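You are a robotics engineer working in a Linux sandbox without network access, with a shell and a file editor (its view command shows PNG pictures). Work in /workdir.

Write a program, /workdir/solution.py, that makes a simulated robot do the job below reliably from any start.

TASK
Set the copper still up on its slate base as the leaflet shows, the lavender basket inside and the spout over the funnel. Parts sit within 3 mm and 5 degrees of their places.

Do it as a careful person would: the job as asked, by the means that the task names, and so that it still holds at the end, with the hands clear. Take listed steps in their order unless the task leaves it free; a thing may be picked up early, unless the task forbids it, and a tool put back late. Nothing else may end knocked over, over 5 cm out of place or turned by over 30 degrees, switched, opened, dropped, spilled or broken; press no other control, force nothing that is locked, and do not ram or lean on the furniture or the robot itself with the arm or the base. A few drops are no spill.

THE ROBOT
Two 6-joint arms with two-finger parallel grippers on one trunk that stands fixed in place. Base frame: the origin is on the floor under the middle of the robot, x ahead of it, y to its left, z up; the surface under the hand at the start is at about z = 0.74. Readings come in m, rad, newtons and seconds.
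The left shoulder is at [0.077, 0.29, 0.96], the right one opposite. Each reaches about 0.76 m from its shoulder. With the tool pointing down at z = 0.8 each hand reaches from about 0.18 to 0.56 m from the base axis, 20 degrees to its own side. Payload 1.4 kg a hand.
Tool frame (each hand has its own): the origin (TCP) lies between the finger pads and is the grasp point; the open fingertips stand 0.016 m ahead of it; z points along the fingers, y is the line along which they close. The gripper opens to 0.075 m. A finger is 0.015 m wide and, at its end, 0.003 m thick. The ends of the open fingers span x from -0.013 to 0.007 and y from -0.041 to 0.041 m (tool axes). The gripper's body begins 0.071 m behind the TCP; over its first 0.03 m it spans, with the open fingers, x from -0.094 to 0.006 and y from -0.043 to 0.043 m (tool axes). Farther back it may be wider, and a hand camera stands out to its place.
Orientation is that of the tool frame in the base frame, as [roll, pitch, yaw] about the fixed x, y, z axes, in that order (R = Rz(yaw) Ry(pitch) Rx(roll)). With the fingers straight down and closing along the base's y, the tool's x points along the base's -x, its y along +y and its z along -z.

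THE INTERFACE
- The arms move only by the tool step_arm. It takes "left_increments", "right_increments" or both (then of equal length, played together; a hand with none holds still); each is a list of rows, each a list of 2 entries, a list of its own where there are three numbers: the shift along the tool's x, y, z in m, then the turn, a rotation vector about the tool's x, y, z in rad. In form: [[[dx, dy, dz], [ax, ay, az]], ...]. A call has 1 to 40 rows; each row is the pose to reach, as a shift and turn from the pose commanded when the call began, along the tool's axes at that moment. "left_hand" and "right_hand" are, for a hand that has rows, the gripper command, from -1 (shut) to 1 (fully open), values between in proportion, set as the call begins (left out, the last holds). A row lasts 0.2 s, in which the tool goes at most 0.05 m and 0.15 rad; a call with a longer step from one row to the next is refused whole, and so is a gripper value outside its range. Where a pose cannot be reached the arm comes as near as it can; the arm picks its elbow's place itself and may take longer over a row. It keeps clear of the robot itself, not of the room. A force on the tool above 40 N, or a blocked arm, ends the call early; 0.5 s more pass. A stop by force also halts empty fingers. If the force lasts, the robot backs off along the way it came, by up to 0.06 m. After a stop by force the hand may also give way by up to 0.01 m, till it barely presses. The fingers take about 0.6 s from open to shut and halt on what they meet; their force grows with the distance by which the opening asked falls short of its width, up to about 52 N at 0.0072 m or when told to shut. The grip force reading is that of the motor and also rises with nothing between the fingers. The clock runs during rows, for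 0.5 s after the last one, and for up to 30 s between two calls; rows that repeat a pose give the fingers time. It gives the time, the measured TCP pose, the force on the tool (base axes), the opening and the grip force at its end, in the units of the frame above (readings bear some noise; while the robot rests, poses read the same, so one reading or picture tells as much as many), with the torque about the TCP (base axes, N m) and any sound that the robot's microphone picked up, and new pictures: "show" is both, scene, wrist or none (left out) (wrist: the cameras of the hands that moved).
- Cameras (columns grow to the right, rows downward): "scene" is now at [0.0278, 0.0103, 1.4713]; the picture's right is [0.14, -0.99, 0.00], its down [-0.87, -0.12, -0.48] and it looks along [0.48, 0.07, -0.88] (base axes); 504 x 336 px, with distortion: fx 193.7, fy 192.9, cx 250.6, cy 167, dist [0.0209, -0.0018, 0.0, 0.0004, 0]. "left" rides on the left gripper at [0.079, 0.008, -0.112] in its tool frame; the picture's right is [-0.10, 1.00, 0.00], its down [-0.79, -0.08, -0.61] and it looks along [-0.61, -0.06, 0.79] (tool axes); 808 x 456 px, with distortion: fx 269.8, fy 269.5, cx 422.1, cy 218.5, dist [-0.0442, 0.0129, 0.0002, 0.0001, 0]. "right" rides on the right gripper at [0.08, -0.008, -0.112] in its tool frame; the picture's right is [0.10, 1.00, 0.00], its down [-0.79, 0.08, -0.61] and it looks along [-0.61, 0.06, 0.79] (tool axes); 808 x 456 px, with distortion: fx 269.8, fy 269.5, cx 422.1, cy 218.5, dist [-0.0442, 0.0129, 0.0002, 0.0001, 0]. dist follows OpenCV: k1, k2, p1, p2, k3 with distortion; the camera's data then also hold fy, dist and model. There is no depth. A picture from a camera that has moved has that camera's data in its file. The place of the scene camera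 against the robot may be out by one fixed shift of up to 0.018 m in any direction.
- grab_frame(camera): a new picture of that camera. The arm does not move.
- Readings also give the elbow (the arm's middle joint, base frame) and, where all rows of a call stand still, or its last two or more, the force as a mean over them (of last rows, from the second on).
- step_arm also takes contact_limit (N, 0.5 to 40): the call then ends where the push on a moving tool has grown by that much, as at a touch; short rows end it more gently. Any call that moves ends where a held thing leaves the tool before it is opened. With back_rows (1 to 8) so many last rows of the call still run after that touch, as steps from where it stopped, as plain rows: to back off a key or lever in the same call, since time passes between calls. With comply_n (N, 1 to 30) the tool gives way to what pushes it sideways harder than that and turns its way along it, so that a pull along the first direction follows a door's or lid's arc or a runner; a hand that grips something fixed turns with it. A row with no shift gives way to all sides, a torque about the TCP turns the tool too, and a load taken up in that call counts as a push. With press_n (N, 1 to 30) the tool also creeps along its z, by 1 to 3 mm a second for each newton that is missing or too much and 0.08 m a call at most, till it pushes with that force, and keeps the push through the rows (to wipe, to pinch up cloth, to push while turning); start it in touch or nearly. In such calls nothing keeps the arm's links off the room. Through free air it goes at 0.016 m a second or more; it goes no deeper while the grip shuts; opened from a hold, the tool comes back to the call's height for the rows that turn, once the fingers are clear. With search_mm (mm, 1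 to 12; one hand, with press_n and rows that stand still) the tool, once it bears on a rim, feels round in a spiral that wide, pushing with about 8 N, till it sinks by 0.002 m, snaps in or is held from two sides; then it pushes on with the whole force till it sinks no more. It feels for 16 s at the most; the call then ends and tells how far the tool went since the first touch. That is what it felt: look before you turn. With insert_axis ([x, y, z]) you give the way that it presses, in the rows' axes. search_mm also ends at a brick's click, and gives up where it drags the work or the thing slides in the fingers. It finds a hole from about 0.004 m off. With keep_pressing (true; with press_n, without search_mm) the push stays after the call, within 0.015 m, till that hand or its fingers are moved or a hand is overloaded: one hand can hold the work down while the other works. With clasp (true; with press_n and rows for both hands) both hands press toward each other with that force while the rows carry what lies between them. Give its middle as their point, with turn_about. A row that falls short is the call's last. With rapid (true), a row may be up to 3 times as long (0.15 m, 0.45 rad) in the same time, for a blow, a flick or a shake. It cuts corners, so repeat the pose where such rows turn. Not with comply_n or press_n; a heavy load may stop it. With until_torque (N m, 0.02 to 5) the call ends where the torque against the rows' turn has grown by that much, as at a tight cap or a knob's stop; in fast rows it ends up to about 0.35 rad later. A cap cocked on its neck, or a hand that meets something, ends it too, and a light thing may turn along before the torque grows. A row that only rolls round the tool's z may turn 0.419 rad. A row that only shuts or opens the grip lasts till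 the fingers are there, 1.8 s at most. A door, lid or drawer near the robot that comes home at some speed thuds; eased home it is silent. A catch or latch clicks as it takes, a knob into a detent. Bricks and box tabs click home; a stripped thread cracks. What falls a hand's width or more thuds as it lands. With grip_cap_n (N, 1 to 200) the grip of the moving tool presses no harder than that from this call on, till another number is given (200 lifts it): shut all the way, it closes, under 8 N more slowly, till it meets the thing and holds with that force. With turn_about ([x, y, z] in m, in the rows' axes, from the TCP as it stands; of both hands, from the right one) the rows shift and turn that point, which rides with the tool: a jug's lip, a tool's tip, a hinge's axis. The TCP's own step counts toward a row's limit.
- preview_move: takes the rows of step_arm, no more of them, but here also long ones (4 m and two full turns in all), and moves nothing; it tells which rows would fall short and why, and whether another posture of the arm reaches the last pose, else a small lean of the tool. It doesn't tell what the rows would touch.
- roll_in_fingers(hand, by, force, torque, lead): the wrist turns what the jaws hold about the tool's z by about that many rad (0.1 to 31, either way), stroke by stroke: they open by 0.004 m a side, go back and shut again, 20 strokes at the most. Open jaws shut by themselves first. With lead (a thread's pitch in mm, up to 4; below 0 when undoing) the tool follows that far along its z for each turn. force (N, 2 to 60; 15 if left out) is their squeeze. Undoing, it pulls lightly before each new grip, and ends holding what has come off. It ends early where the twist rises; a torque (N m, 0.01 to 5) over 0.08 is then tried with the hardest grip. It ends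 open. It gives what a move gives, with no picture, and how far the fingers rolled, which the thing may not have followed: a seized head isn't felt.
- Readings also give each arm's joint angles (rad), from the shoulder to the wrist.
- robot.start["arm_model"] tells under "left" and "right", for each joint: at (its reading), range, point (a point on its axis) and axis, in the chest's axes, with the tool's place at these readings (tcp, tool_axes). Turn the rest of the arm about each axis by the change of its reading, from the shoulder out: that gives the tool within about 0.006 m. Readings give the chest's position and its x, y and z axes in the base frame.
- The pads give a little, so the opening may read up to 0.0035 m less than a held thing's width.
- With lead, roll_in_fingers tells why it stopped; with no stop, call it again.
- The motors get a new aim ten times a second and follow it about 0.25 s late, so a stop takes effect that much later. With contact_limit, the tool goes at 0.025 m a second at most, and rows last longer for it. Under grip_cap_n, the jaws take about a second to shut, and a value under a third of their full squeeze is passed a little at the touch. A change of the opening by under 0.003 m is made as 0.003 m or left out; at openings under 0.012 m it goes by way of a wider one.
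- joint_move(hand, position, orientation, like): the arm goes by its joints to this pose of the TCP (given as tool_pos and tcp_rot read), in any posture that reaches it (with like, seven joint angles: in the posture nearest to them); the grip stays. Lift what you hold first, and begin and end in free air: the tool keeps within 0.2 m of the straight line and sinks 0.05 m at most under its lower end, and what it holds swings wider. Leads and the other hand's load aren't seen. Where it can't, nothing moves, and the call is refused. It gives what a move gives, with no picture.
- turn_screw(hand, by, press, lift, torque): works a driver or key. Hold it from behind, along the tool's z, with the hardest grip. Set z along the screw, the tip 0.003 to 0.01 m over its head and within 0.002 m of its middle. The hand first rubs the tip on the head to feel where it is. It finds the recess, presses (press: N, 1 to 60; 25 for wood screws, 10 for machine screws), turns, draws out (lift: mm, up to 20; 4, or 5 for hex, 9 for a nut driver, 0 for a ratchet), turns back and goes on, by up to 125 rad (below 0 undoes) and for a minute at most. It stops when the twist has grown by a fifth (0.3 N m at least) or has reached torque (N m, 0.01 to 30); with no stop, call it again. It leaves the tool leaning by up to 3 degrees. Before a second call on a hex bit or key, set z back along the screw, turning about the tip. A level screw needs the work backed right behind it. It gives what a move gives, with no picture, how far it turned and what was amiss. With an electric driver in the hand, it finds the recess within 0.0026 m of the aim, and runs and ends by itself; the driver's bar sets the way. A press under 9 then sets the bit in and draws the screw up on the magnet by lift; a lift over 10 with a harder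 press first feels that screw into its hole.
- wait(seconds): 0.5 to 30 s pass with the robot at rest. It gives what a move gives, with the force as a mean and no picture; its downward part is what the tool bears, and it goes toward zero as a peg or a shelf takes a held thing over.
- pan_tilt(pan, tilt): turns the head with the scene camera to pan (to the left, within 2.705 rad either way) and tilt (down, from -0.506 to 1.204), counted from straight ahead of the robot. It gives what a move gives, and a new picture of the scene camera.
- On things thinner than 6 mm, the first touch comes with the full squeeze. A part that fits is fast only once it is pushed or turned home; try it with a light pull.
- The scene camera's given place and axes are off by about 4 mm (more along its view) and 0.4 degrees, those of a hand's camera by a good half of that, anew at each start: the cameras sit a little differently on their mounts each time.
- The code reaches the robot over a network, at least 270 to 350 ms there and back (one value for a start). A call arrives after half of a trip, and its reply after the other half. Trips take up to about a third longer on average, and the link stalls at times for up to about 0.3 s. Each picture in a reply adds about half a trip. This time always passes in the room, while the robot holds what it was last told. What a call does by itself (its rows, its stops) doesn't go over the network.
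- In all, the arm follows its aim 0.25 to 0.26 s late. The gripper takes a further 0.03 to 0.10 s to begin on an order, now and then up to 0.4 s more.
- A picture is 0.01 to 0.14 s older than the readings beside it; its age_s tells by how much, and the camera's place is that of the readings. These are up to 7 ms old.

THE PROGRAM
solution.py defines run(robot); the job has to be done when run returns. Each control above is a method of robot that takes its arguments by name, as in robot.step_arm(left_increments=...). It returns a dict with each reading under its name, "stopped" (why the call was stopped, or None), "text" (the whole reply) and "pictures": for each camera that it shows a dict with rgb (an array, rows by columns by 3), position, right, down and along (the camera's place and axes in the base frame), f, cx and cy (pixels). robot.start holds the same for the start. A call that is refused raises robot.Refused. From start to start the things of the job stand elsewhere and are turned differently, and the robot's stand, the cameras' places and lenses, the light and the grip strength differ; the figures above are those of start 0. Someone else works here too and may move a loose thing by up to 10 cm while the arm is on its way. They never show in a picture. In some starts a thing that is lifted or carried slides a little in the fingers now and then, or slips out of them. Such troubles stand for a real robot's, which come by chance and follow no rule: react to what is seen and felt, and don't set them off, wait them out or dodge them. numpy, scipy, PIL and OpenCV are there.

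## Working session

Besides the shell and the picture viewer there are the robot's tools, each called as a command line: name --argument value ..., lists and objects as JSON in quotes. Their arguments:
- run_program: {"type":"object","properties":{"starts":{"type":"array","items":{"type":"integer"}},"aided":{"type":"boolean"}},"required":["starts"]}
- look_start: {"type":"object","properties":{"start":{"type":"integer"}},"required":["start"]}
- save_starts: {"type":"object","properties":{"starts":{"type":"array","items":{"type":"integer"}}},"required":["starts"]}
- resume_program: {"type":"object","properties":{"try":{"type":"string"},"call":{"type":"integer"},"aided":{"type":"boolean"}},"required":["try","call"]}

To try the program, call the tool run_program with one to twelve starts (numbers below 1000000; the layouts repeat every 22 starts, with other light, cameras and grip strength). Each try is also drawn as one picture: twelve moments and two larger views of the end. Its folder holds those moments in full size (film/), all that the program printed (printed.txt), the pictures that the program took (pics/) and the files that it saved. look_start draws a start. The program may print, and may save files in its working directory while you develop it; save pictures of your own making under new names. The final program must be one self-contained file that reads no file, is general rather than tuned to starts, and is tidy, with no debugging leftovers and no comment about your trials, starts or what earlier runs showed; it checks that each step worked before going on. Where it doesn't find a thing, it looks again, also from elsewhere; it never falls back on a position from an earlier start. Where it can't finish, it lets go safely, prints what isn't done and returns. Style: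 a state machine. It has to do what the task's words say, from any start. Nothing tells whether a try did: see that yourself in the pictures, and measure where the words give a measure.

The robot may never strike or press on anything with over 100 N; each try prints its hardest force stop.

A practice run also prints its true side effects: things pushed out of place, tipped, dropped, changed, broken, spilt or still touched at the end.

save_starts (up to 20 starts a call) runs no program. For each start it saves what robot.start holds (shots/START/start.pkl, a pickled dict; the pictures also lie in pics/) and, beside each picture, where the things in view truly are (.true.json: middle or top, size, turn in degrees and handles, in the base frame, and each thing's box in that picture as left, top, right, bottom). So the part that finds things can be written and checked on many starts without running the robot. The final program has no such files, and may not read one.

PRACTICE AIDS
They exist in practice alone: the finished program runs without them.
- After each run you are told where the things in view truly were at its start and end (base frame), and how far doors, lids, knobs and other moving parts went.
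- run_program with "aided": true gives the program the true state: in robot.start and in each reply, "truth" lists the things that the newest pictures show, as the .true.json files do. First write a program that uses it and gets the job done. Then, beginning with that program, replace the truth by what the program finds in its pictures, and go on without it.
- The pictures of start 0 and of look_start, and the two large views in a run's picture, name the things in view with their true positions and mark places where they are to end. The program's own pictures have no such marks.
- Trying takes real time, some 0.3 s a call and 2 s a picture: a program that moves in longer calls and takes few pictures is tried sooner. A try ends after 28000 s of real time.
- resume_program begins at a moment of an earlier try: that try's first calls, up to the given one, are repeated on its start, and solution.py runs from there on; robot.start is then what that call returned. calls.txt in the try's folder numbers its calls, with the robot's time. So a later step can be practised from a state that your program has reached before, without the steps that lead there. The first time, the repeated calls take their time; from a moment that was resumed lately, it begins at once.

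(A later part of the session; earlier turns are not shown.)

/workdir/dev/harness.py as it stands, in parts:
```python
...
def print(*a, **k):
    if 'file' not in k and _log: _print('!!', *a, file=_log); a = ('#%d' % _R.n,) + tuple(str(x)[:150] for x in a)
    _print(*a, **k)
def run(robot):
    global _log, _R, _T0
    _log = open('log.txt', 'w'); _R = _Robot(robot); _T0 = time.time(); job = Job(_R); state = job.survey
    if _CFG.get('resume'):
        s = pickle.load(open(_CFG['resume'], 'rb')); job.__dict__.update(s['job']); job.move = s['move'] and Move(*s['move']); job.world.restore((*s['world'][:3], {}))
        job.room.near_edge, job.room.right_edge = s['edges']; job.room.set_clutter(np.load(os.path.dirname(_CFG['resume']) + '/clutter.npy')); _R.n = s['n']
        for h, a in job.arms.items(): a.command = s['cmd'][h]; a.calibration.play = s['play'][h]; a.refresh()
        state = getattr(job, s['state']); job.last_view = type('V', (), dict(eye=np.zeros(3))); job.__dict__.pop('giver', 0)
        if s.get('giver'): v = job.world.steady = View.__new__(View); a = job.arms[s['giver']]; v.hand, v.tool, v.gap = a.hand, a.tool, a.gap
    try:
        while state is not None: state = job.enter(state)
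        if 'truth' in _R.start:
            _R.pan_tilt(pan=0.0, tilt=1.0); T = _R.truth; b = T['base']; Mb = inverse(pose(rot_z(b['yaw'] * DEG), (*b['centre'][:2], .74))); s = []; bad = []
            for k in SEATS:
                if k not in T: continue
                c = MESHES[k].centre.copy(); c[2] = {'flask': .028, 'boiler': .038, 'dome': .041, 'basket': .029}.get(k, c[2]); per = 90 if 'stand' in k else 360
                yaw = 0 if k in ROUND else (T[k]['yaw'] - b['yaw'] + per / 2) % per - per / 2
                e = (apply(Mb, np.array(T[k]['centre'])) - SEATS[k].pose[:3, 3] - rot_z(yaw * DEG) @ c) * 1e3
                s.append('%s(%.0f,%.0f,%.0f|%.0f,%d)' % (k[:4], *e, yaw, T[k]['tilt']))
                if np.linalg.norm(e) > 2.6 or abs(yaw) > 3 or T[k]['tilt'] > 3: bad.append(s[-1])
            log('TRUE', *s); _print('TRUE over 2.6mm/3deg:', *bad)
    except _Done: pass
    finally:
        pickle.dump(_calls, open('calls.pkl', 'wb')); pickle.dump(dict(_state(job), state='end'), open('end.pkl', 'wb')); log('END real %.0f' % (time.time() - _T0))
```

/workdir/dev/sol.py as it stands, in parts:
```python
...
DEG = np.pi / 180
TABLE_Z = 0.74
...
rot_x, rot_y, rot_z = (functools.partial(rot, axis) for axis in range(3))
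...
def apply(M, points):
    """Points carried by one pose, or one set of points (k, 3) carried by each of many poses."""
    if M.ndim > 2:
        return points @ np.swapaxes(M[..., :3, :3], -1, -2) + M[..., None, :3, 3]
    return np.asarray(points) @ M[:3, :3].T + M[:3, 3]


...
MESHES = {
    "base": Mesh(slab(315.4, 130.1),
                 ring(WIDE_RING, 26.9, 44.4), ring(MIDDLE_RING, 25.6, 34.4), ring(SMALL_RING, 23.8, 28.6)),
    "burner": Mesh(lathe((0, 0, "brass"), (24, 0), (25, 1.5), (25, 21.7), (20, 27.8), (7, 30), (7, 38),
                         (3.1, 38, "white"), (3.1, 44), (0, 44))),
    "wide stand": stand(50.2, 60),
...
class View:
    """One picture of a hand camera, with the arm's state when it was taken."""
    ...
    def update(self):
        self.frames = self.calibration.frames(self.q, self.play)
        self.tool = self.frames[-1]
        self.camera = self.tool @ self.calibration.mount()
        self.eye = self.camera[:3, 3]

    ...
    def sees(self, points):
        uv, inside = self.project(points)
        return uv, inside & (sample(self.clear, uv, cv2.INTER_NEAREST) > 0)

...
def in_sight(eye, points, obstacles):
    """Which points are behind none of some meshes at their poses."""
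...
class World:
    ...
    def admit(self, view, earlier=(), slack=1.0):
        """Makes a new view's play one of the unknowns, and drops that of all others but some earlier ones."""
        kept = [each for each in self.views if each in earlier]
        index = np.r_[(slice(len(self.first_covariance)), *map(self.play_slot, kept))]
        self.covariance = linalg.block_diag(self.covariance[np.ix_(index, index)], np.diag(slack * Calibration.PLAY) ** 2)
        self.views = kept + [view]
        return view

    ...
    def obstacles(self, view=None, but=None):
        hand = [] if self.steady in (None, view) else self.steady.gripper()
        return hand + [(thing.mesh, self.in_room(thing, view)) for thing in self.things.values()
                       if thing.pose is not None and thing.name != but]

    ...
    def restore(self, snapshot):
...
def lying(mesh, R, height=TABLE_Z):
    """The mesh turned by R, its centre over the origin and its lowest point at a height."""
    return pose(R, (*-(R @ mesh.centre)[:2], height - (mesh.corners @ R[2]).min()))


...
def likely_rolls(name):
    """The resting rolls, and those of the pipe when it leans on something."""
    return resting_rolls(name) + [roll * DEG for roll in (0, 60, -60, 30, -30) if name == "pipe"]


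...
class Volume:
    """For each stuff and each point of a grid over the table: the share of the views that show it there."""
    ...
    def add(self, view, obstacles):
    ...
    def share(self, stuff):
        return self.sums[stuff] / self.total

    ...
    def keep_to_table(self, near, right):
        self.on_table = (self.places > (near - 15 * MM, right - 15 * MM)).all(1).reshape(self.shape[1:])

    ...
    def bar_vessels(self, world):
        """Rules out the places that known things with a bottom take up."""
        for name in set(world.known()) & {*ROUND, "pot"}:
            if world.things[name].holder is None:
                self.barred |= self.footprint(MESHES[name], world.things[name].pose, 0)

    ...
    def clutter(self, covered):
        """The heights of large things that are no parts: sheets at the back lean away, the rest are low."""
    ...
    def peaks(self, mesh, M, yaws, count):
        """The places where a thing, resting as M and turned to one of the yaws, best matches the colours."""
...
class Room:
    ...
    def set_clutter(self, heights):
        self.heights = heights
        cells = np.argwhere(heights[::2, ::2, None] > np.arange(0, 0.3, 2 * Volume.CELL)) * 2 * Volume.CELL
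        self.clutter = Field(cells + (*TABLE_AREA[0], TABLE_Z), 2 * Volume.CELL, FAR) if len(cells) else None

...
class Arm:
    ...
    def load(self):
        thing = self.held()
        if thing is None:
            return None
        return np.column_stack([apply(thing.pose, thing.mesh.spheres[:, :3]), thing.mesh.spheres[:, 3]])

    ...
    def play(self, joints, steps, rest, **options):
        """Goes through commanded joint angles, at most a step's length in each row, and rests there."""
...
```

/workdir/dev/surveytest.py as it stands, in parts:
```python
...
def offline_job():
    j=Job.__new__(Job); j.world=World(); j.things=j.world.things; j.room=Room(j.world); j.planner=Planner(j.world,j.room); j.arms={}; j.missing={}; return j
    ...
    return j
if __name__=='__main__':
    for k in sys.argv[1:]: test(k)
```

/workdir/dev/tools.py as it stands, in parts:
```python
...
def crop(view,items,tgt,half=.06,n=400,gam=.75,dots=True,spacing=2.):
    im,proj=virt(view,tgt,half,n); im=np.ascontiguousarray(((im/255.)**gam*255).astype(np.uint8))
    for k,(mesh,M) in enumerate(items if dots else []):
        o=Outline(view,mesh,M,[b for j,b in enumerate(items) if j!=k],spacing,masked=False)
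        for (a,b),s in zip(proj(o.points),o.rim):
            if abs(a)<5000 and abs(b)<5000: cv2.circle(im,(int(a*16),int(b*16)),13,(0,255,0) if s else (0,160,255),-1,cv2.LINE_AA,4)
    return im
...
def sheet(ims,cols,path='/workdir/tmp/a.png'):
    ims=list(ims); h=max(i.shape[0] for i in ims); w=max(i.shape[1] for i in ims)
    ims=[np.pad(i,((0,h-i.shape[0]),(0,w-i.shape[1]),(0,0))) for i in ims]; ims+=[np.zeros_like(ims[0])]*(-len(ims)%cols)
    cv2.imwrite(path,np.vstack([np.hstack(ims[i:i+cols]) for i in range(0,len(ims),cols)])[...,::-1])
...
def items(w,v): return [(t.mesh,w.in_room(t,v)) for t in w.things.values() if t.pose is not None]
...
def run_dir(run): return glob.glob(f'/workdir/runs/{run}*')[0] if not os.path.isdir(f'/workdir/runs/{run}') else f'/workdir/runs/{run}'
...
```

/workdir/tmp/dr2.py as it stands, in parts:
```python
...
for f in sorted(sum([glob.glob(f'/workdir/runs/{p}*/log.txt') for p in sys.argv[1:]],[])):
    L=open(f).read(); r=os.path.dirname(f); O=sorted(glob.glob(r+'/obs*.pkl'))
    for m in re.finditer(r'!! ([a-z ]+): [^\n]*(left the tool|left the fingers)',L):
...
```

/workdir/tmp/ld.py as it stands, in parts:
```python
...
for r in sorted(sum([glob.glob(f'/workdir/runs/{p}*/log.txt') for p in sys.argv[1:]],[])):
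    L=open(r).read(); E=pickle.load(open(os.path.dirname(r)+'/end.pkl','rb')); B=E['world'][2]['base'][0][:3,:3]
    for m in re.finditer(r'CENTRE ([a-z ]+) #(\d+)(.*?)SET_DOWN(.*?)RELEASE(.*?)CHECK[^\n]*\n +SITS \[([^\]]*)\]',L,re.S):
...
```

```bash
cd /workdir && cat > dev/seekview.py <<'E'
"""seekview.py RUN name lo hi : the views of a seek, cropped at the true place"""
from surveytest import *
import sol
def seek_views(run,lo,hi):
    """world at the last picture, with all views of the range"""
    run=run_dir(run); F=[f for f in sorted(glob.glob(run+'/obs*.pkl')) if lo<=int(f[-8:-4])<=hi]
    j=offline_job(); w=j.world; V=[]; T={}
    s=pickle.load(open(run+'/end.pkl','rb')); j.room.near_edge,j.room.right_edge=s['edges']; j.room.set_clutter(np.load(run+'/clutter.npy'))
    O=[pickle.load(open(f,'rb')) for f in F]; w.restore(O[-1]['after']); w.tools=dict(O[-1]['tools'])
    for f,o in zip(F,O):
        v=w.admit(View(w.arms[o['hand']],dict(o['pic'],rgb=cv2.imdecode(o['pic']['rgb'],1)),o['q'],o['gap']),V,.5); v.play[:]=o['play']; v.update(); v.n=int(f[-8:-4]); V.append(v); T.update(o['truth'])
    return j,w,V,T
if __name__=='__main__':
    ims=[]; a=sys.argv[1:]
    for run,name,lo,hi in zip(a[::4],a[1::4],a[2::4],a[3::4]):
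        name=name.replace('_',' '); j,w,V,T=seek_views(run,int(lo),int(hi)); w.things[name].pose=None
        c=np.array(T[name]['centre']); print(run,name,T[name]['centre'],T[name]['tilt'],T[name]['yaw'],len(V))
        S=[v for v in V if v.sees(c[None])[1][0] and in_sight(v.eye,c[None]+.01*Z,w.obstacles())[0]]; print([v.n for v in S])
        ims+=([crop(v,items(w,v),c,.05+MESHES[name].radius*.6,240) for v in S]+[np.zeros((240,240,3),np.uint8)]*5)[:5]
    sheet(ims,5)
E
./py dev/seekview.py 029_start113 funnel 403 441 029_start126 funnel 169 208 029_start126 funnel 345 385 029_start113 dome 137 177 029_start112 boiler 64 103; grep -h TRUE runs/029_start121/log.txt | cut -c1-300
```

```text
029_start113 funnel [0.268, 0.049, 0.753] 57 112.0 32
[405, 406, 407, 408, 409, 410, 411, 413, 414, 415, 418, 419, 421, 424, 425, 426, 428, 432, 434, 435, 438, 439, 441]
029_start126 funnel [0.275, 0.029, 0.771] 57 31.0 32
[171, 172, 175, 176, 177, 178, 179, 181, 185, 186, 188, 190, 191, 192, 195, 197, 198, 200, 201, 203, 204, 205, 206, 208]
029_start126 funnel [0.246, 0.078, 0.753] 57 -154.0 32
[347, 348, 351, 352, 353, 356, 357, 362, 364, 366, 367, 369, 371, 372, 373, 374, 375, 377, 378, 382, 383, 384, 385]
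029_start113 dome [0.36, 0.205, 0.918] 28 74.0 32
[139, 140, 141, 143, 144, 145, 149, 150, 151, 154, 155, 157, 159, 161, 162, 163, 166, 167, 171, 172, 176]
029_start112 boiler [0.559, 0.219, 0.798] 48 166.0 32
[66, 67, 68, 69, 70, 71, 72, 74, 75, 76, 77, 78, 80, 81, 82, 83, 84, 85, 86, 88, 89, 90, 91, 92, 93, 96, 98, 99, 101, 102, 103]
TRUE burn(-1,-1,0|0,0) wide(-1,0,0|0,0) boil(-2,1,-0|0,0) bask(-1,0,-0|0,0) dome(26,-179,-131|0,180) flas(193,-9,-18|0,0) funn(-69,-111,-60|0,0) tall(278,-125,-18|19,0) pot(324,122,-100|126,0) pipe(224,138,-206|26,91) ther(373,-52,-263|0,96)
```

View /workdir/tmp/a.png

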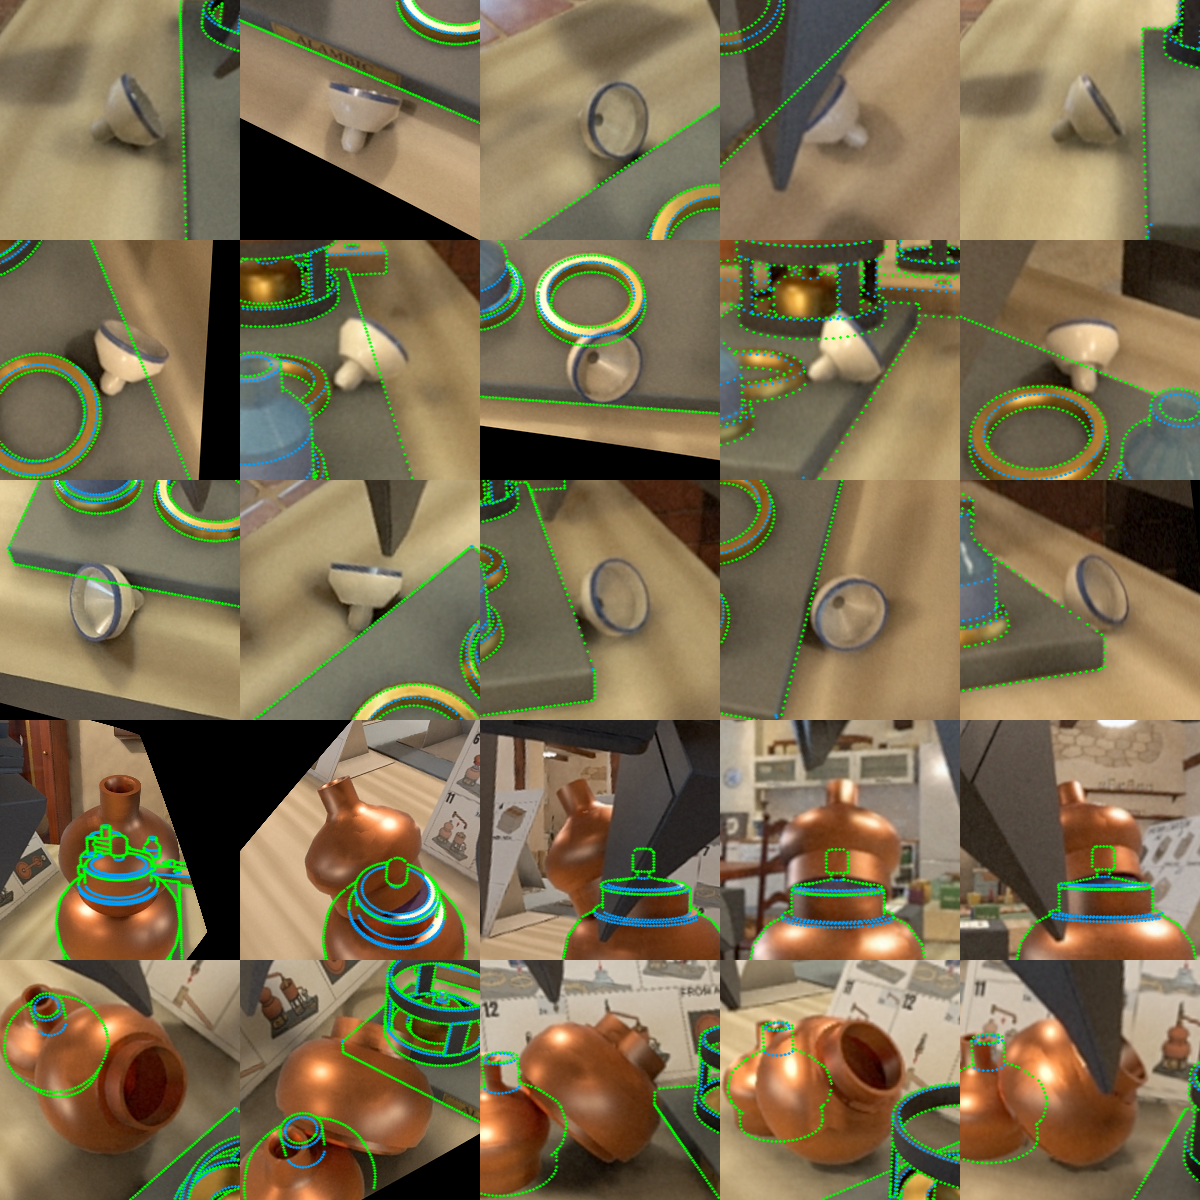

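```bash
cd /workdir && cat > tmp/sk1.py <<'E'
from seekview import *
a=sys.argv[1:]; ims=[]
for run,name,lo,hi in zip(a[::4],a[1::4],a[2::4],a[3::4]):
    name=name.replace('_',' '); j,w,V,T=seek_views(run,int(lo),int(hi)); w.things[name].pose=None; c=np.array(T[name]['centre']); mesh=MESHES[name]
    vol=Volume(); vol.keep_to_table(j.room.near_edge,j.room.right_edge); vol.barred=j.room.heights>Volume.LOW_CLUTTER; vol.bar_vessels(w)
    for v in V: vol.add(v,w.obstacles(v))
    print(run,[round(r/DEG) for r in likely_rolls(name)])
    for roll,h in itertools.product(likely_rolls(name),(0,.018)):
        P=vol.peaks(mesh,lying(mesh,rot_x(roll),TABLE_Z+h),np.arange(0,360,15)*DEG,60); d=np.array([np.linalg.norm(apply(M,mesh.centre)-c) for s,M in P]); k=np.flatnonzero(d<.012)
        print('  ',round(roll/DEG),h,'top %.2f'%P[0][0],[(apply(M,mesh.centre)[:2]*1e3).round().astype(int).tolist() for s,M in P[:4]],'true',(k[0],round(float(P[k[0]][0]),2)) if len(k) else None)
    for s in ('table','white','navy'): ims.append(cv2.resize(np.dstack([(vol.share(s)[l]*255).astype(np.uint8) for l in (1,2,3)])[:110,110:220],(330,330),interpolation=cv2.INTER_NEAREST))
sheet(ims,3)
E
./py tmp/sk1.py 029_start113 funnel 403 412 029_start126 funnel 169 178
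```

```text
029_start113 [0, 57, 180]
   0 0 top 0.57 [[588, -80], [588, -80], [588, -80], [588, -80]] true None
   0 0.018 top 0.57 [[568, 120], [576, 28], [528, -8], [564, 116]] true None
   57 0 top 0.58 [[580, -80], [576, -4], [580, -60], [588, 144]] true (np.int64(23), 0.46)
   57 0.018 top 0.61 [[572, -88], [572, 20], [560, 104], [572, -64]] true None
   180 0 top 0.52 [[596, 36], [600, 40], [596, 156], [600, 40]] true None
   180 0.018 top 0.53 [[572, 24], [588, 148], [568, 24], [572, 24]] true None
029_start126 [0, 57, 180]
   0 0 top 0.62 [[596, 140], [592, 136], [592, 40], [596, 136]] true None
   0 0.018 top 0.57 [[652, 172], [652, 168], [580, -12], [656, 164]] true None
   57 0 top 0.62 [[600, 132], [588, 140], [588, 28], [604, 136]] true None
   57 0.018 top 0.60 [[656, 176], [604, 144], [648, 164], [652, 172]] true None
   180 0 top 0.60 [[596, 124], [592, 120], [596, 120], [596, 128]] true None
   180 0.018 top 0.60 [[600, 148], [652, 168], [604, 156], [652, 168]] true None
```

View /workdir/tmp/a.png

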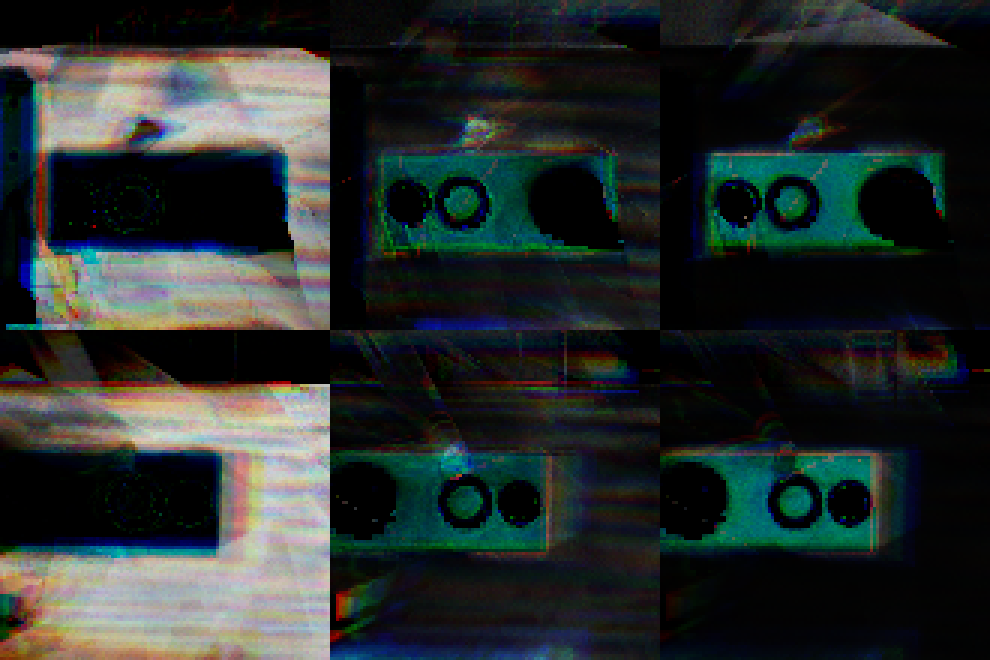

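```bash
cd /workdir && cat src/20*
```

```text
# ---------------------------------------------------------------- meshes

def lathe(*profile, sides=48, at=np.eye(4)):
    """A turned solid. Rows are r, z in mm, anticlockwise, and the stuff from there on."""
    rz = np.array([row[:2] for row in profile], float) * MM
    a = np.arange(sides) * 2 * np.pi / sides
    grid = np.stack([rz[:, :1] * np.cos(a), rz[:, :1] * np.sin(a), rz[:, 1:] + 0 * a], -1)
    stuffs = []
    for row in profile[:-1]:
        stuffs.append(row[2] if len(row) > 2 else stuffs[-1])
    return apply(at, grid), stuffs


def loft(rings, stuff, at=np.eye(4)):
    """A solid through rings of points (mm), closed at both ends."""
    rings = np.array(rings, float) * MM
    ends = [np.broadcast_to(ring.mean(0), (1,) + ring.shape) for ring in (rings[0], rings[-1])]
    return apply(at, np.concatenate([ends[0], rings, ends[1]])), [stuff] * (len(rings) + 1)


def box(low, high, stuff, at=np.eye(4)):
    corners = ((low[0], low[1]), (high[0], low[1]), (high[0], high[1]), (low[0], high[1]))
    return loft([[(x, y, z) for x, y in corners] for z in (low[2], high[2])], stuff, at)


def bent_tube(start, corner, end, bend, radius, stuff, sides=20):
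    """A tube in the x-z plane with one rounded corner; all in mm."""
    start, corner, end = (np.array([x, 0, z], float) for x, z in (start, corner, end))
    a, b = corner + bend * unit(start - corner), corner + bend * unit(end - corner)
    t = np.linspace(0, 1, 5)[:, None]
    path = np.vstack([start, (1 - t) ** 2 * a + 2 * t * (1 - t) * corner + t * t * b, end])
    step = unit(np.diff(path, axis=0))
    across = np.cross(Y, unit(np.vstack([step[:1], step[:-1] + step[1:], step[-1:]])))
    angle = np.arange(sides)[:, None] * 2 * np.pi / sides
    return loft(path[:, None] + radius * (across[:, None] * np.cos(angle) + Y * np.sin(angle)), stuff)


class Field:
    """Tells the distance from any points to the nearest of a fixed set."""

    def __init__(self, points, cell, border):
        self.points, self.cell, self.low = np.float32(points), cell, np.float32(points.min(0) - border)
        index = np.full(np.ceil((points.max(0) + border - self.low) / cell).astype(int) + 1, -1, np.int32)
        index[tuple(np.round((points - self.low) / cell).astype(int).T)] = np.arange(len(points))
        self.nearest = index[tuple(ndimage.distance_transform_edt(index < 0, return_distances=False, return_indices=True))]

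    def __call__(self, points):
        at = np.clip(((points - self.low) / self.cell + 0.5).astype(int), 0, np.array(self.nearest.shape) - 1)
        return np.linalg.norm(points - self.points[self.nearest[at[..., 0], at[..., 1], at[..., 2]]], axis=-1)


class Mesh:
    """Quads and their edges: gives the outline seen from a point, and what a ray meets."""

    def __init__(self, *pieces):
        quads, edges, faces, stuffs, turned = [], [], [], [], []
        for grid, bands in pieces:
            rows, sides = grid.shape[:2]
            beside = np.roll(grid, -1, 1)
            ids = len(stuffs) + np.arange((rows - 1) * sides).reshape(rows - 1, sides)
            quads.append(np.stack([grid[:-1], beside[:-1], beside[1:], grid[1:]], 2))
            stuffs += [stuff for stuff in bands for _ in range(sides)]
            turned += [sides > 8 and np.ptp(np.linalg.norm(grid[..., :2], axis=2), axis=1).max() < 1e-6] * ids.size
            edges += [np.stack([grid[1:-1], beside[1:-1]], 2), np.stack([grid[:-1], grid[1:]], 2)]
            faces += [np.stack([ids[:-1], ids[1:]], -1), np.stack([np.roll(ids, 1, 1), ids], -1)]
            if np.allclose(grid[0], grid[-1]):
                edges.append(np.stack([grid[0], beside[0]], 1))
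                faces.append(np.stack([ids[-1], ids[0]], -1))
        self.quads = np.concatenate([a.reshape(-1, 4, 3) for a in quads])
        self.edges = np.concatenate([a.reshape(-1, 2, 3) for a in edges])
        self.faces = np.concatenate([a.reshape(-1, 2) for a in faces])
        self.stuff, self.round = np.array(stuffs), np.array(turned)
        cross = np.cross(self.quads[:, 2] - self.quads[:, 0], self.quads[:, 3] - self.quads[:, 1])
        self.area, self.normal = np.linalg.norm(cross, axis=1) / 2, unit(cross * 1e6)
        self.middle = self.quads.mean(1)
        a, b = self.faces.T
        self.crease = ((self.normal[a] * self.normal[b]).sum(1) < 0.6) | (self.stuff[a] != self.stuff[b])
        self.crease &= (self.stuff[a] != "inside") | (self.stuff[b] != "inside")
        self.corners = np.unique(self.quads.reshape(-1, 3).round(5), axis=0)
        self.centre = (self.corners.min(0) + self.corners.max(0)) / 2
        self.radius = np.linalg.norm(self.corners - self.centre, axis=1).max()
        self.mass_centre = self.area @ self.middle / self.area.sum()

    def surface(self, spacing):
        """Points all over the faces, about so far apart."""
        sides = np.linalg.norm(self.quads - np.roll(self.quads, -1, 1), axis=2)
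        counts = np.ceil(np.maximum(sides[:, :2], sides[:, 2:]) / spacing).astype(int) + 1
        points = []
        for m, n in np.unique(counts, axis=0):
            a, b, c, d = self.quads[(counts == (m, n)).all(1)].transpose(1, 0, 2)
            u, v = np.linspace(0, 1, m)[:, None, None, None], np.linspace(0, 1, n)[:, None, None]
            points.append(((a + u * (b - a)) * (1 - v) + (d + u * (c - d)) * v).reshape(-1, 3))
        points = np.concatenate(points)
        return points[np.unique(np.round(points / spacing), axis=0, return_index=True)[1]]

    def distance(self):
        return Field(self.surface(1.4 * MM), 2 * MM, 24 * MM)

    def spheres(self):
        """A rough cover of the faces: rows of x, y, z and radius."""
        points = self.surface(max(np.sqrt(self.area.sum() / 110), 7 * MM))
        return np.column_stack([points, np.full(len(points), 2 * MM)])

    def tops(self, M, xy):
        """Seen from above at the pose M: the height at each place (nan beside the mesh), and the stuff there."""
        eye, points = M[:3, 3] + 20 * Z, np.column_stack([xy, np.full(len(xy), M[2, 3])])
        share, face = self.cast(apply(inverse(M), eye), apply(inverse(M), points))
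        return np.where(np.isfinite(share), eye[2] - 20 * share, np.nan), self.stuff[face]

    def cast(self, eye, points):
        """For rays from eye through points: share of the way at which a face is met, and that face."""
        share, face = np.full(len(points), np.inf), np.zeros(len(points), int)
        way, to_centre = points - eye, self.centre - eye
        near = np.flatnonzero(to_centre @ to_centre - (unit(way) @ to_centre) ** 2 < self.radius ** 2)
        if not len(near):
            return share, face
        height = ((self.middle - eye) * self.normal).sum(1)
        front = np.flatnonzero(height < 0)
        quads = self.quads[front] - eye
        sides = np.cross(quads, np.roll(quads, -1, 1)).astype(np.float32)
        rays = way[near].astype(np.float32)
        within = rays @ sides[:, 0].T <= 0
        for k in (1, 2, 3):
            within &= rays @ sides[:, k].T <= 0
        i, j = np.nonzero(within)
        i, j = near[i], front[j]
        t = height[j] / np.minimum((way[i] * self.normal[j]).sum(1), -1e-12)
        order = np.argsort(-t)
        share[i[order]], face[i[order]] = t[order], j[order]
        return share, face

    def outline(self, eye, spacing):
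        """Visible points on rims and creases, a given angle apart: points, outward normals,
        whether each is a rim, and the face that it bounds."""
        a, b = (((eye - self.middle) * self.normal).sum(1) > 0)[self.faces.T]
        chosen = np.flatnonzero((a != b) | (a & self.crease))
        ends = self.edges[chosen]
        ray = ends.mean(1) - eye
        distance = np.linalg.norm(ray, axis=1)
        normal = np.cross(ends[:, 1] - ends[:, 0], ray) / distance[:, None] ** 2
        span = np.linalg.norm(normal, axis=1)
        run = np.cumsum(span)
        at = np.arange(spacing / 2, run[-1], spacing)
        k = np.searchsorted(run, at)
        points = ends[k, 1] + ((run[k] - at) / span[k])[:, None] * (ends[k, 0] - ends[k, 1])
        edge, normal = chosen[k], unit(normal[k])
        face = np.where(a[edge], self.faces[edge, 0], self.faces[edge, 1])
        normal *= np.where(((points - self.middle[face]) * normal).sum(1) < 0, -1, 1)[:, None]
        seen = self.cast(eye, points + 0.2 * MM * normal)[0] > 1 - 1.2 * MM / distance[k]
        return points[seen], normal[seen], (a != b)[edge[seen]], face[seen]
```

```bash
cd /workdir && wc -l src/* && cat src/00* src/20* 
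```

```text
   101 src/00_head.py
   122 src/10_kinematics.py
   154 src/20_mesh.py
    72 src/30_shapes.py
   397 src/40_vision.py
   376 src/50_find.py
   212 src/60_room.py
   350 src/65_plan.py
   149 src/70_motion.py
   560 src/80_job.py
  2493 total
"""Sets up the copper still on its slate base, in the order of the leaflet.

The hand cameras fit known outlines of the parts; the same fit calibrates the soft arms.
A state machine then takes each part through look, plan, pick, carry, seat and check.
"""
import collections
import contextlib
import functools
import itertools

import cv2
import numpy as np
from scipy import linalg, ndimage, sparse
from scipy.spatial import cKDTree
from scipy.spatial.distance import cdist
from scipy.spatial.transform import Rotation

MM = 0.001
DEG = np.pi / 180
TABLE_Z = 0.74
DECK_FRONT, DECK_TOP = 0.1566, 0.855
HANDS = ("left", "right")
X, Y, Z = np.eye(3)


# ---------------------------------------------------------------- poses

def turn(vector):
    return cv2.Rodrigues(np.asarray(vector, float))[0]


def turn_vector(R):
    return Rotation.from_matrix(R).as_rotvec()


def rot(axis, angle):
    """Turns about the x, y or z axis (0, 1, 2), one for each angle."""
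    i, j = (axis + 1) % 3, (axis + 2) % 3
    R = np.zeros(np.shape(angle) + (3, 3))
    R[..., axis, axis] = 1
    R[..., i, i] = R[..., j, j] = np.cos(angle)
    R[..., j, i] = np.sin(angle)
    R[..., i, j] = -R[..., j, i]
    return R


rot_x, rot_y, rot_z = (functools.partial(rot, axis) for axis in range(3))


def pose(R=np.eye(3), p=(0, 0, 0)):
    M = np.zeros(np.broadcast_shapes(R.shape[:-2], np.shape(p)[:-1]) + (4, 4))
    M[..., :3, :3], M[..., :3, 3], M[..., 3, 3] = R, p, 1
    return M


def shift(x=0.0, y=0.0, z=0.0):
    return pose(p=(x, y, z))


def inverse(M):
    back = np.swapaxes(M[..., :3, :3], -1, -2)
    return pose(back, -(back @ M[..., :3, 3:])[..., 0])


def apply(M, points):
    """Points carried by one pose, or one set of points (k, 3) carried by each of many poses."""
    if M.ndim > 2:
        return points @ np.swapaxes(M[..., :3, :3], -1, -2) + M[..., None, :3, 3]
    return np.asarray(points) @ M[:3, :3].T + M[:3, 3]


def offset(A, B):
    """The shift and the turn vector, in the room's axes, that take the pose A to the pose B."""
    return np.r_[B[:3, 3] - A[:3, 3], turn_vector(B[:3, :3] @ A[:3, :3].T)]


def nudged(M, by):
    return pose(turn(by[3:]) @ M[:3, :3], M[:3, 3] + by[:3])


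def unit(v):
    return v / (np.linalg.norm(v, axis=-1, keepdims=True) + 1e-12)


def angle_between(a, b):
    return np.arccos(np.clip(unit(a) @ unit(b), -1, 1))


def wrap(a):
    return (a + np.pi) % (2 * np.pi) - np.pi


def heading(v):
    return np.arctan2(v[1], v[0])


def pointing_down(yaw=0.0, pitch=0.0, roll=0.0):
    """Tool axes with the fingers down, then leant by pitch towards the bearing yaw."""
    return rot_z(yaw) @ rot_y(np.pi - pitch) @ rot_z(roll)


# ---------------------------------------------------------------- meshes

def lathe(*profile, sides=48, at=np.eye(4)):
    """A turned solid. Rows are r, z in mm, anticlockwise, and the stuff from there on."""
    rz = np.array([row[:2] for row in profile], float) * MM
    a = np.arange(sides) * 2 * np.pi / sides
    grid = np.stack([rz[:, :1] * np.cos(a), rz[:, :1] * np.sin(a), rz[:, 1:] + 0 * a], -1)
    stuffs = []
    for row in profile[:-1]:
        stuffs.append(row[2] if len(row) > 2 else stuffs[-1])
    return apply(at, grid), stuffs


def loft(rings, stuff, at=np.eye(4)):
    """A solid through rings of points (mm), closed at both ends."""
    rings = np.array(rings, float) * MM
    ends = [np.broadcast_to(ring.mean(0), (1,) + ring.shape) for ring in (rings[0], rings[-1])]
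    return apply(at, np.concatenate([ends[0], rings, ends[1]])), [stuff] * (len(rings) + 1)


def box(low, high, stuff, at=np.eye(4)):
    corners = ((low[0], low[1]), (high[0], low[1]), (high[0], high[1]), (low[0], high[1]))
    return loft([[(x, y, z) for x, y in corners] for z in (low[2], high[2])], stuff, at)


def bent_tube(start, corner, end, bend, radius, stuff, sides=20):
    """A tube in the x-z plane with one rounded corner; all in mm."""
    start, corner, end = (np.array([x, 0, z], float) for x, z in (start, corner, end))
    a, b = corner + bend * unit(start - corner), corner + bend * unit(end - corner)
    t = np.linspace(0, 1, 5)[:, None]
    path = np.vstack([start, (1 - t) ** 2 * a + 2 * t * (1 - t) * corner + t * t * b, end])
    step = unit(np.diff(path, axis=0))
    across = np.cross(Y, unit(np.vstack([step[:1], step[:-1] + step[1:], step[-1:]])))
    angle = np.arange(sides)[:, None] * 2 * np.pi / sides
    return loft(path[:, None] + radius * (across[:, None] * np.cos(angle) + Y * np.sin(angle)), stuff)


class Field:
    """Tells the distance from any points to the nearest of a fixed set."""

    def __init__(self, points, cell, border):
        self.points, self.cell, self.low = np.float32(points), cell, np.float32(points.min(0) - border)
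        index = np.full(np.ceil((points.max(0) + border - self.low) / cell).astype(int) + 1, -1, np.int32)
        index[tuple(np.round((points - self.low) / cell).astype(int).T)] = np.arange(len(points))
        self.nearest = index[tuple(ndimage.distance_transform_edt(index < 0, return_distances=False, return_indices=True))]

    def __call__(self, points):
        at = np.clip(((points - self.low) / self.cell + 0.5).astype(int), 0, np.array(self.nearest.shape) - 1)
        return np.linalg.norm(points - self.points[self.nearest[at[..., 0], at[..., 1], at[..., 2]]], axis=-1)


class Mesh:
    """Quads and their edges: gives the outline seen from a point, and what a ray meets."""

    def __init__(self, *pieces):
        quads, edges, faces, stuffs, turned = [], [], [], [], []
        for grid, bands in pieces:
            rows, sides = grid.shape[:2]
            beside = np.roll(grid, -1, 1)
            ids = len(stuffs) + np.arange((rows - 1) * sides).reshape(rows - 1, sides)
            quads.append(np.stack([grid[:-1], beside[:-1], beside[1:], grid[1:]], 2))
            stuffs += [stuff for stuff in bands for _ in range(sides)]
            turned += [sides > 8 and np.ptp(np.linalg.norm(grid[..., :2], axis=2), axis=1).max() < 1e-6] * ids.size
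            edges += [np.stack([grid[1:-1], beside[1:-1]], 2), np.stack([grid[:-1], grid[1:]], 2)]
            faces += [np.stack([ids[:-1], ids[1:]], -1), np.stack([np.roll(ids, 1, 1), ids], -1)]
            if np.allclose(grid[0], grid[-1]):
                edges.append(np.stack([grid[0], beside[0]], 1))
                faces.append(np.stack([ids[-1], ids[0]], -1))
        self.quads = np.concatenate([a.reshape(-1, 4, 3) for a in quads])
        self.edges = np.concatenate([a.reshape(-1, 2, 3) for a in edges])
        self.faces = np.concatenate([a.reshape(-1, 2) for a in faces])
        self.stuff, self.round = np.array(stuffs), np.array(turned)
        cross = np.cross(self.quads[:, 2] - self.quads[:, 0], self.quads[:, 3] - self.quads[:, 1])
        self.area, self.normal = np.linalg.norm(cross, axis=1) / 2, unit(cross * 1e6)
        self.middle = self.quads.mean(1)
        a, b = self.faces.T
        self.crease = ((self.normal[a] * self.normal[b]).sum(1) < 0.6) | (self.stuff[a] != self.stuff[b])
        self.crease &= (self.stuff[a] != "inside") | (self.stuff[b] != "inside")
        self.corners = np.unique(self.quads.reshape(-1, 3).round(5), axis=0)
        self.centre = (self.corners.min(0) + self.corners.max(0)) / 2
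        self.radius = np.linalg.norm(self.corners - self.centre, axis=1).max()
        self.mass_centre = self.area @ self.middle / self.area.sum()

    def surface(self, spacing):
        """Points all over the faces, about so far apart."""
        sides = np.linalg.norm(self.quads - np.roll(self.quads, -1, 1), axis=2)
        counts = np.ceil(np.maximum(sides[:, :2], sides[:, 2:]) / spacing).astype(int) + 1
        points = []
        for m, n in np.unique(counts, axis=0):
            a, b, c, d = self.quads[(counts == (m, n)).all(1)].transpose(1, 0, 2)
            u, v = np.linspace(0, 1, m)[:, None, None, None], np.linspace(0, 1, n)[:, None, None]
            points.append(((a + u * (b - a)) * (1 - v) + (d + u * (c - d)) * v).reshape(-1, 3))
        points = np.concatenate(points)
        return points[np.unique(np.round(points / spacing), axis=0, return_index=True)[1]]

    def distance(self):
        return Field(self.surface(1.4 * MM), 2 * MM, 24 * MM)

    def spheres(self):
        """A rough cover of the faces: rows of x, y, z and radius."""
        points = self.surface(max(np.sqrt(self.area.sum() / 110), 7 * MM))
        return np.column_stack([points, np.full(len(points), 2 * MM)])

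    def tops(self, M, xy):
        """Seen from above at the pose M: the height at each place (nan beside the mesh), and the stuff there."""
        eye, points = M[:3, 3] + 20 * Z, np.column_stack([xy, np.full(len(xy), M[2, 3])])
        share, face = self.cast(apply(inverse(M), eye), apply(inverse(M), points))
        return np.where(np.isfinite(share), eye[2] - 20 * share, np.nan), self.stuff[face]

    def cast(self, eye, points):
        """For rays from eye through points: share of the way at which a face is met, and that face."""
        share, face = np.full(len(points), np.inf), np.zeros(len(points), int)
        way, to_centre = points - eye, self.centre - eye
        near = np.flatnonzero(to_centre @ to_centre - (unit(way) @ to_centre) ** 2 < self.radius ** 2)
        if not len(near):
            return share, face
        height = ((self.middle - eye) * self.normal).sum(1)
        front = np.flatnonzero(height < 0)
        quads = self.quads[front] - eye
        sides = np.cross(quads, np.roll(quads, -1, 1)).astype(np.float32)
        rays = way[near].astype(np.float32)
        within = rays @ sides[:, 0].T <= 0
        for k in (1, 2, 3):
            within &= rays @ sides[:, k].T <= 0
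        i, j = np.nonzero(within)
        i, j = near[i], front[j]
        t = height[j] / np.minimum((way[i] * self.normal[j]).sum(1), -1e-12)
        order = np.argsort(-t)
        share[i[order]], face[i[order]] = t[order], j[order]
        return share, face

    def outline(self, eye, spacing):
        """Visible points on rims and creases, a given angle apart: points, outward normals,
        whether each is a rim, and the face that it bounds."""
        a, b = (((eye - self.middle) * self.normal).sum(1) > 0)[self.faces.T]
        chosen = np.flatnonzero((a != b) | (a & self.crease))
        ends = self.edges[chosen]
        ray = ends.mean(1) - eye
        distance = np.linalg.norm(ray, axis=1)
        normal = np.cross(ends[:, 1] - ends[:, 0], ray) / distance[:, None] ** 2
        span = np.linalg.norm(normal, axis=1)
        run = np.cumsum(span)
        at = np.arange(spacing / 2, run[-1], spacing)
        k = np.searchsorted(run, at)
        points = ends[k, 1] + ((run[k] - at) / span[k])[:, None] * (ends[k, 0] - ends[k, 1])
        edge, normal = chosen[k], unit(normal[k])
        face = np.where(a[edge], self.faces[edge, 0], self.faces[edge, 1])
        normal *= np.where(((points - self.middle[face]) * normal).sum(1) < 0, -1, 1)[:, None]
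        seen = self.cast(eye, points + 0.2 * MM * normal)[0] > 1 - 1.2 * MM / distance[k]
        return points[seen], normal[seen], (a != b)[edge[seen]], face[seen]
```

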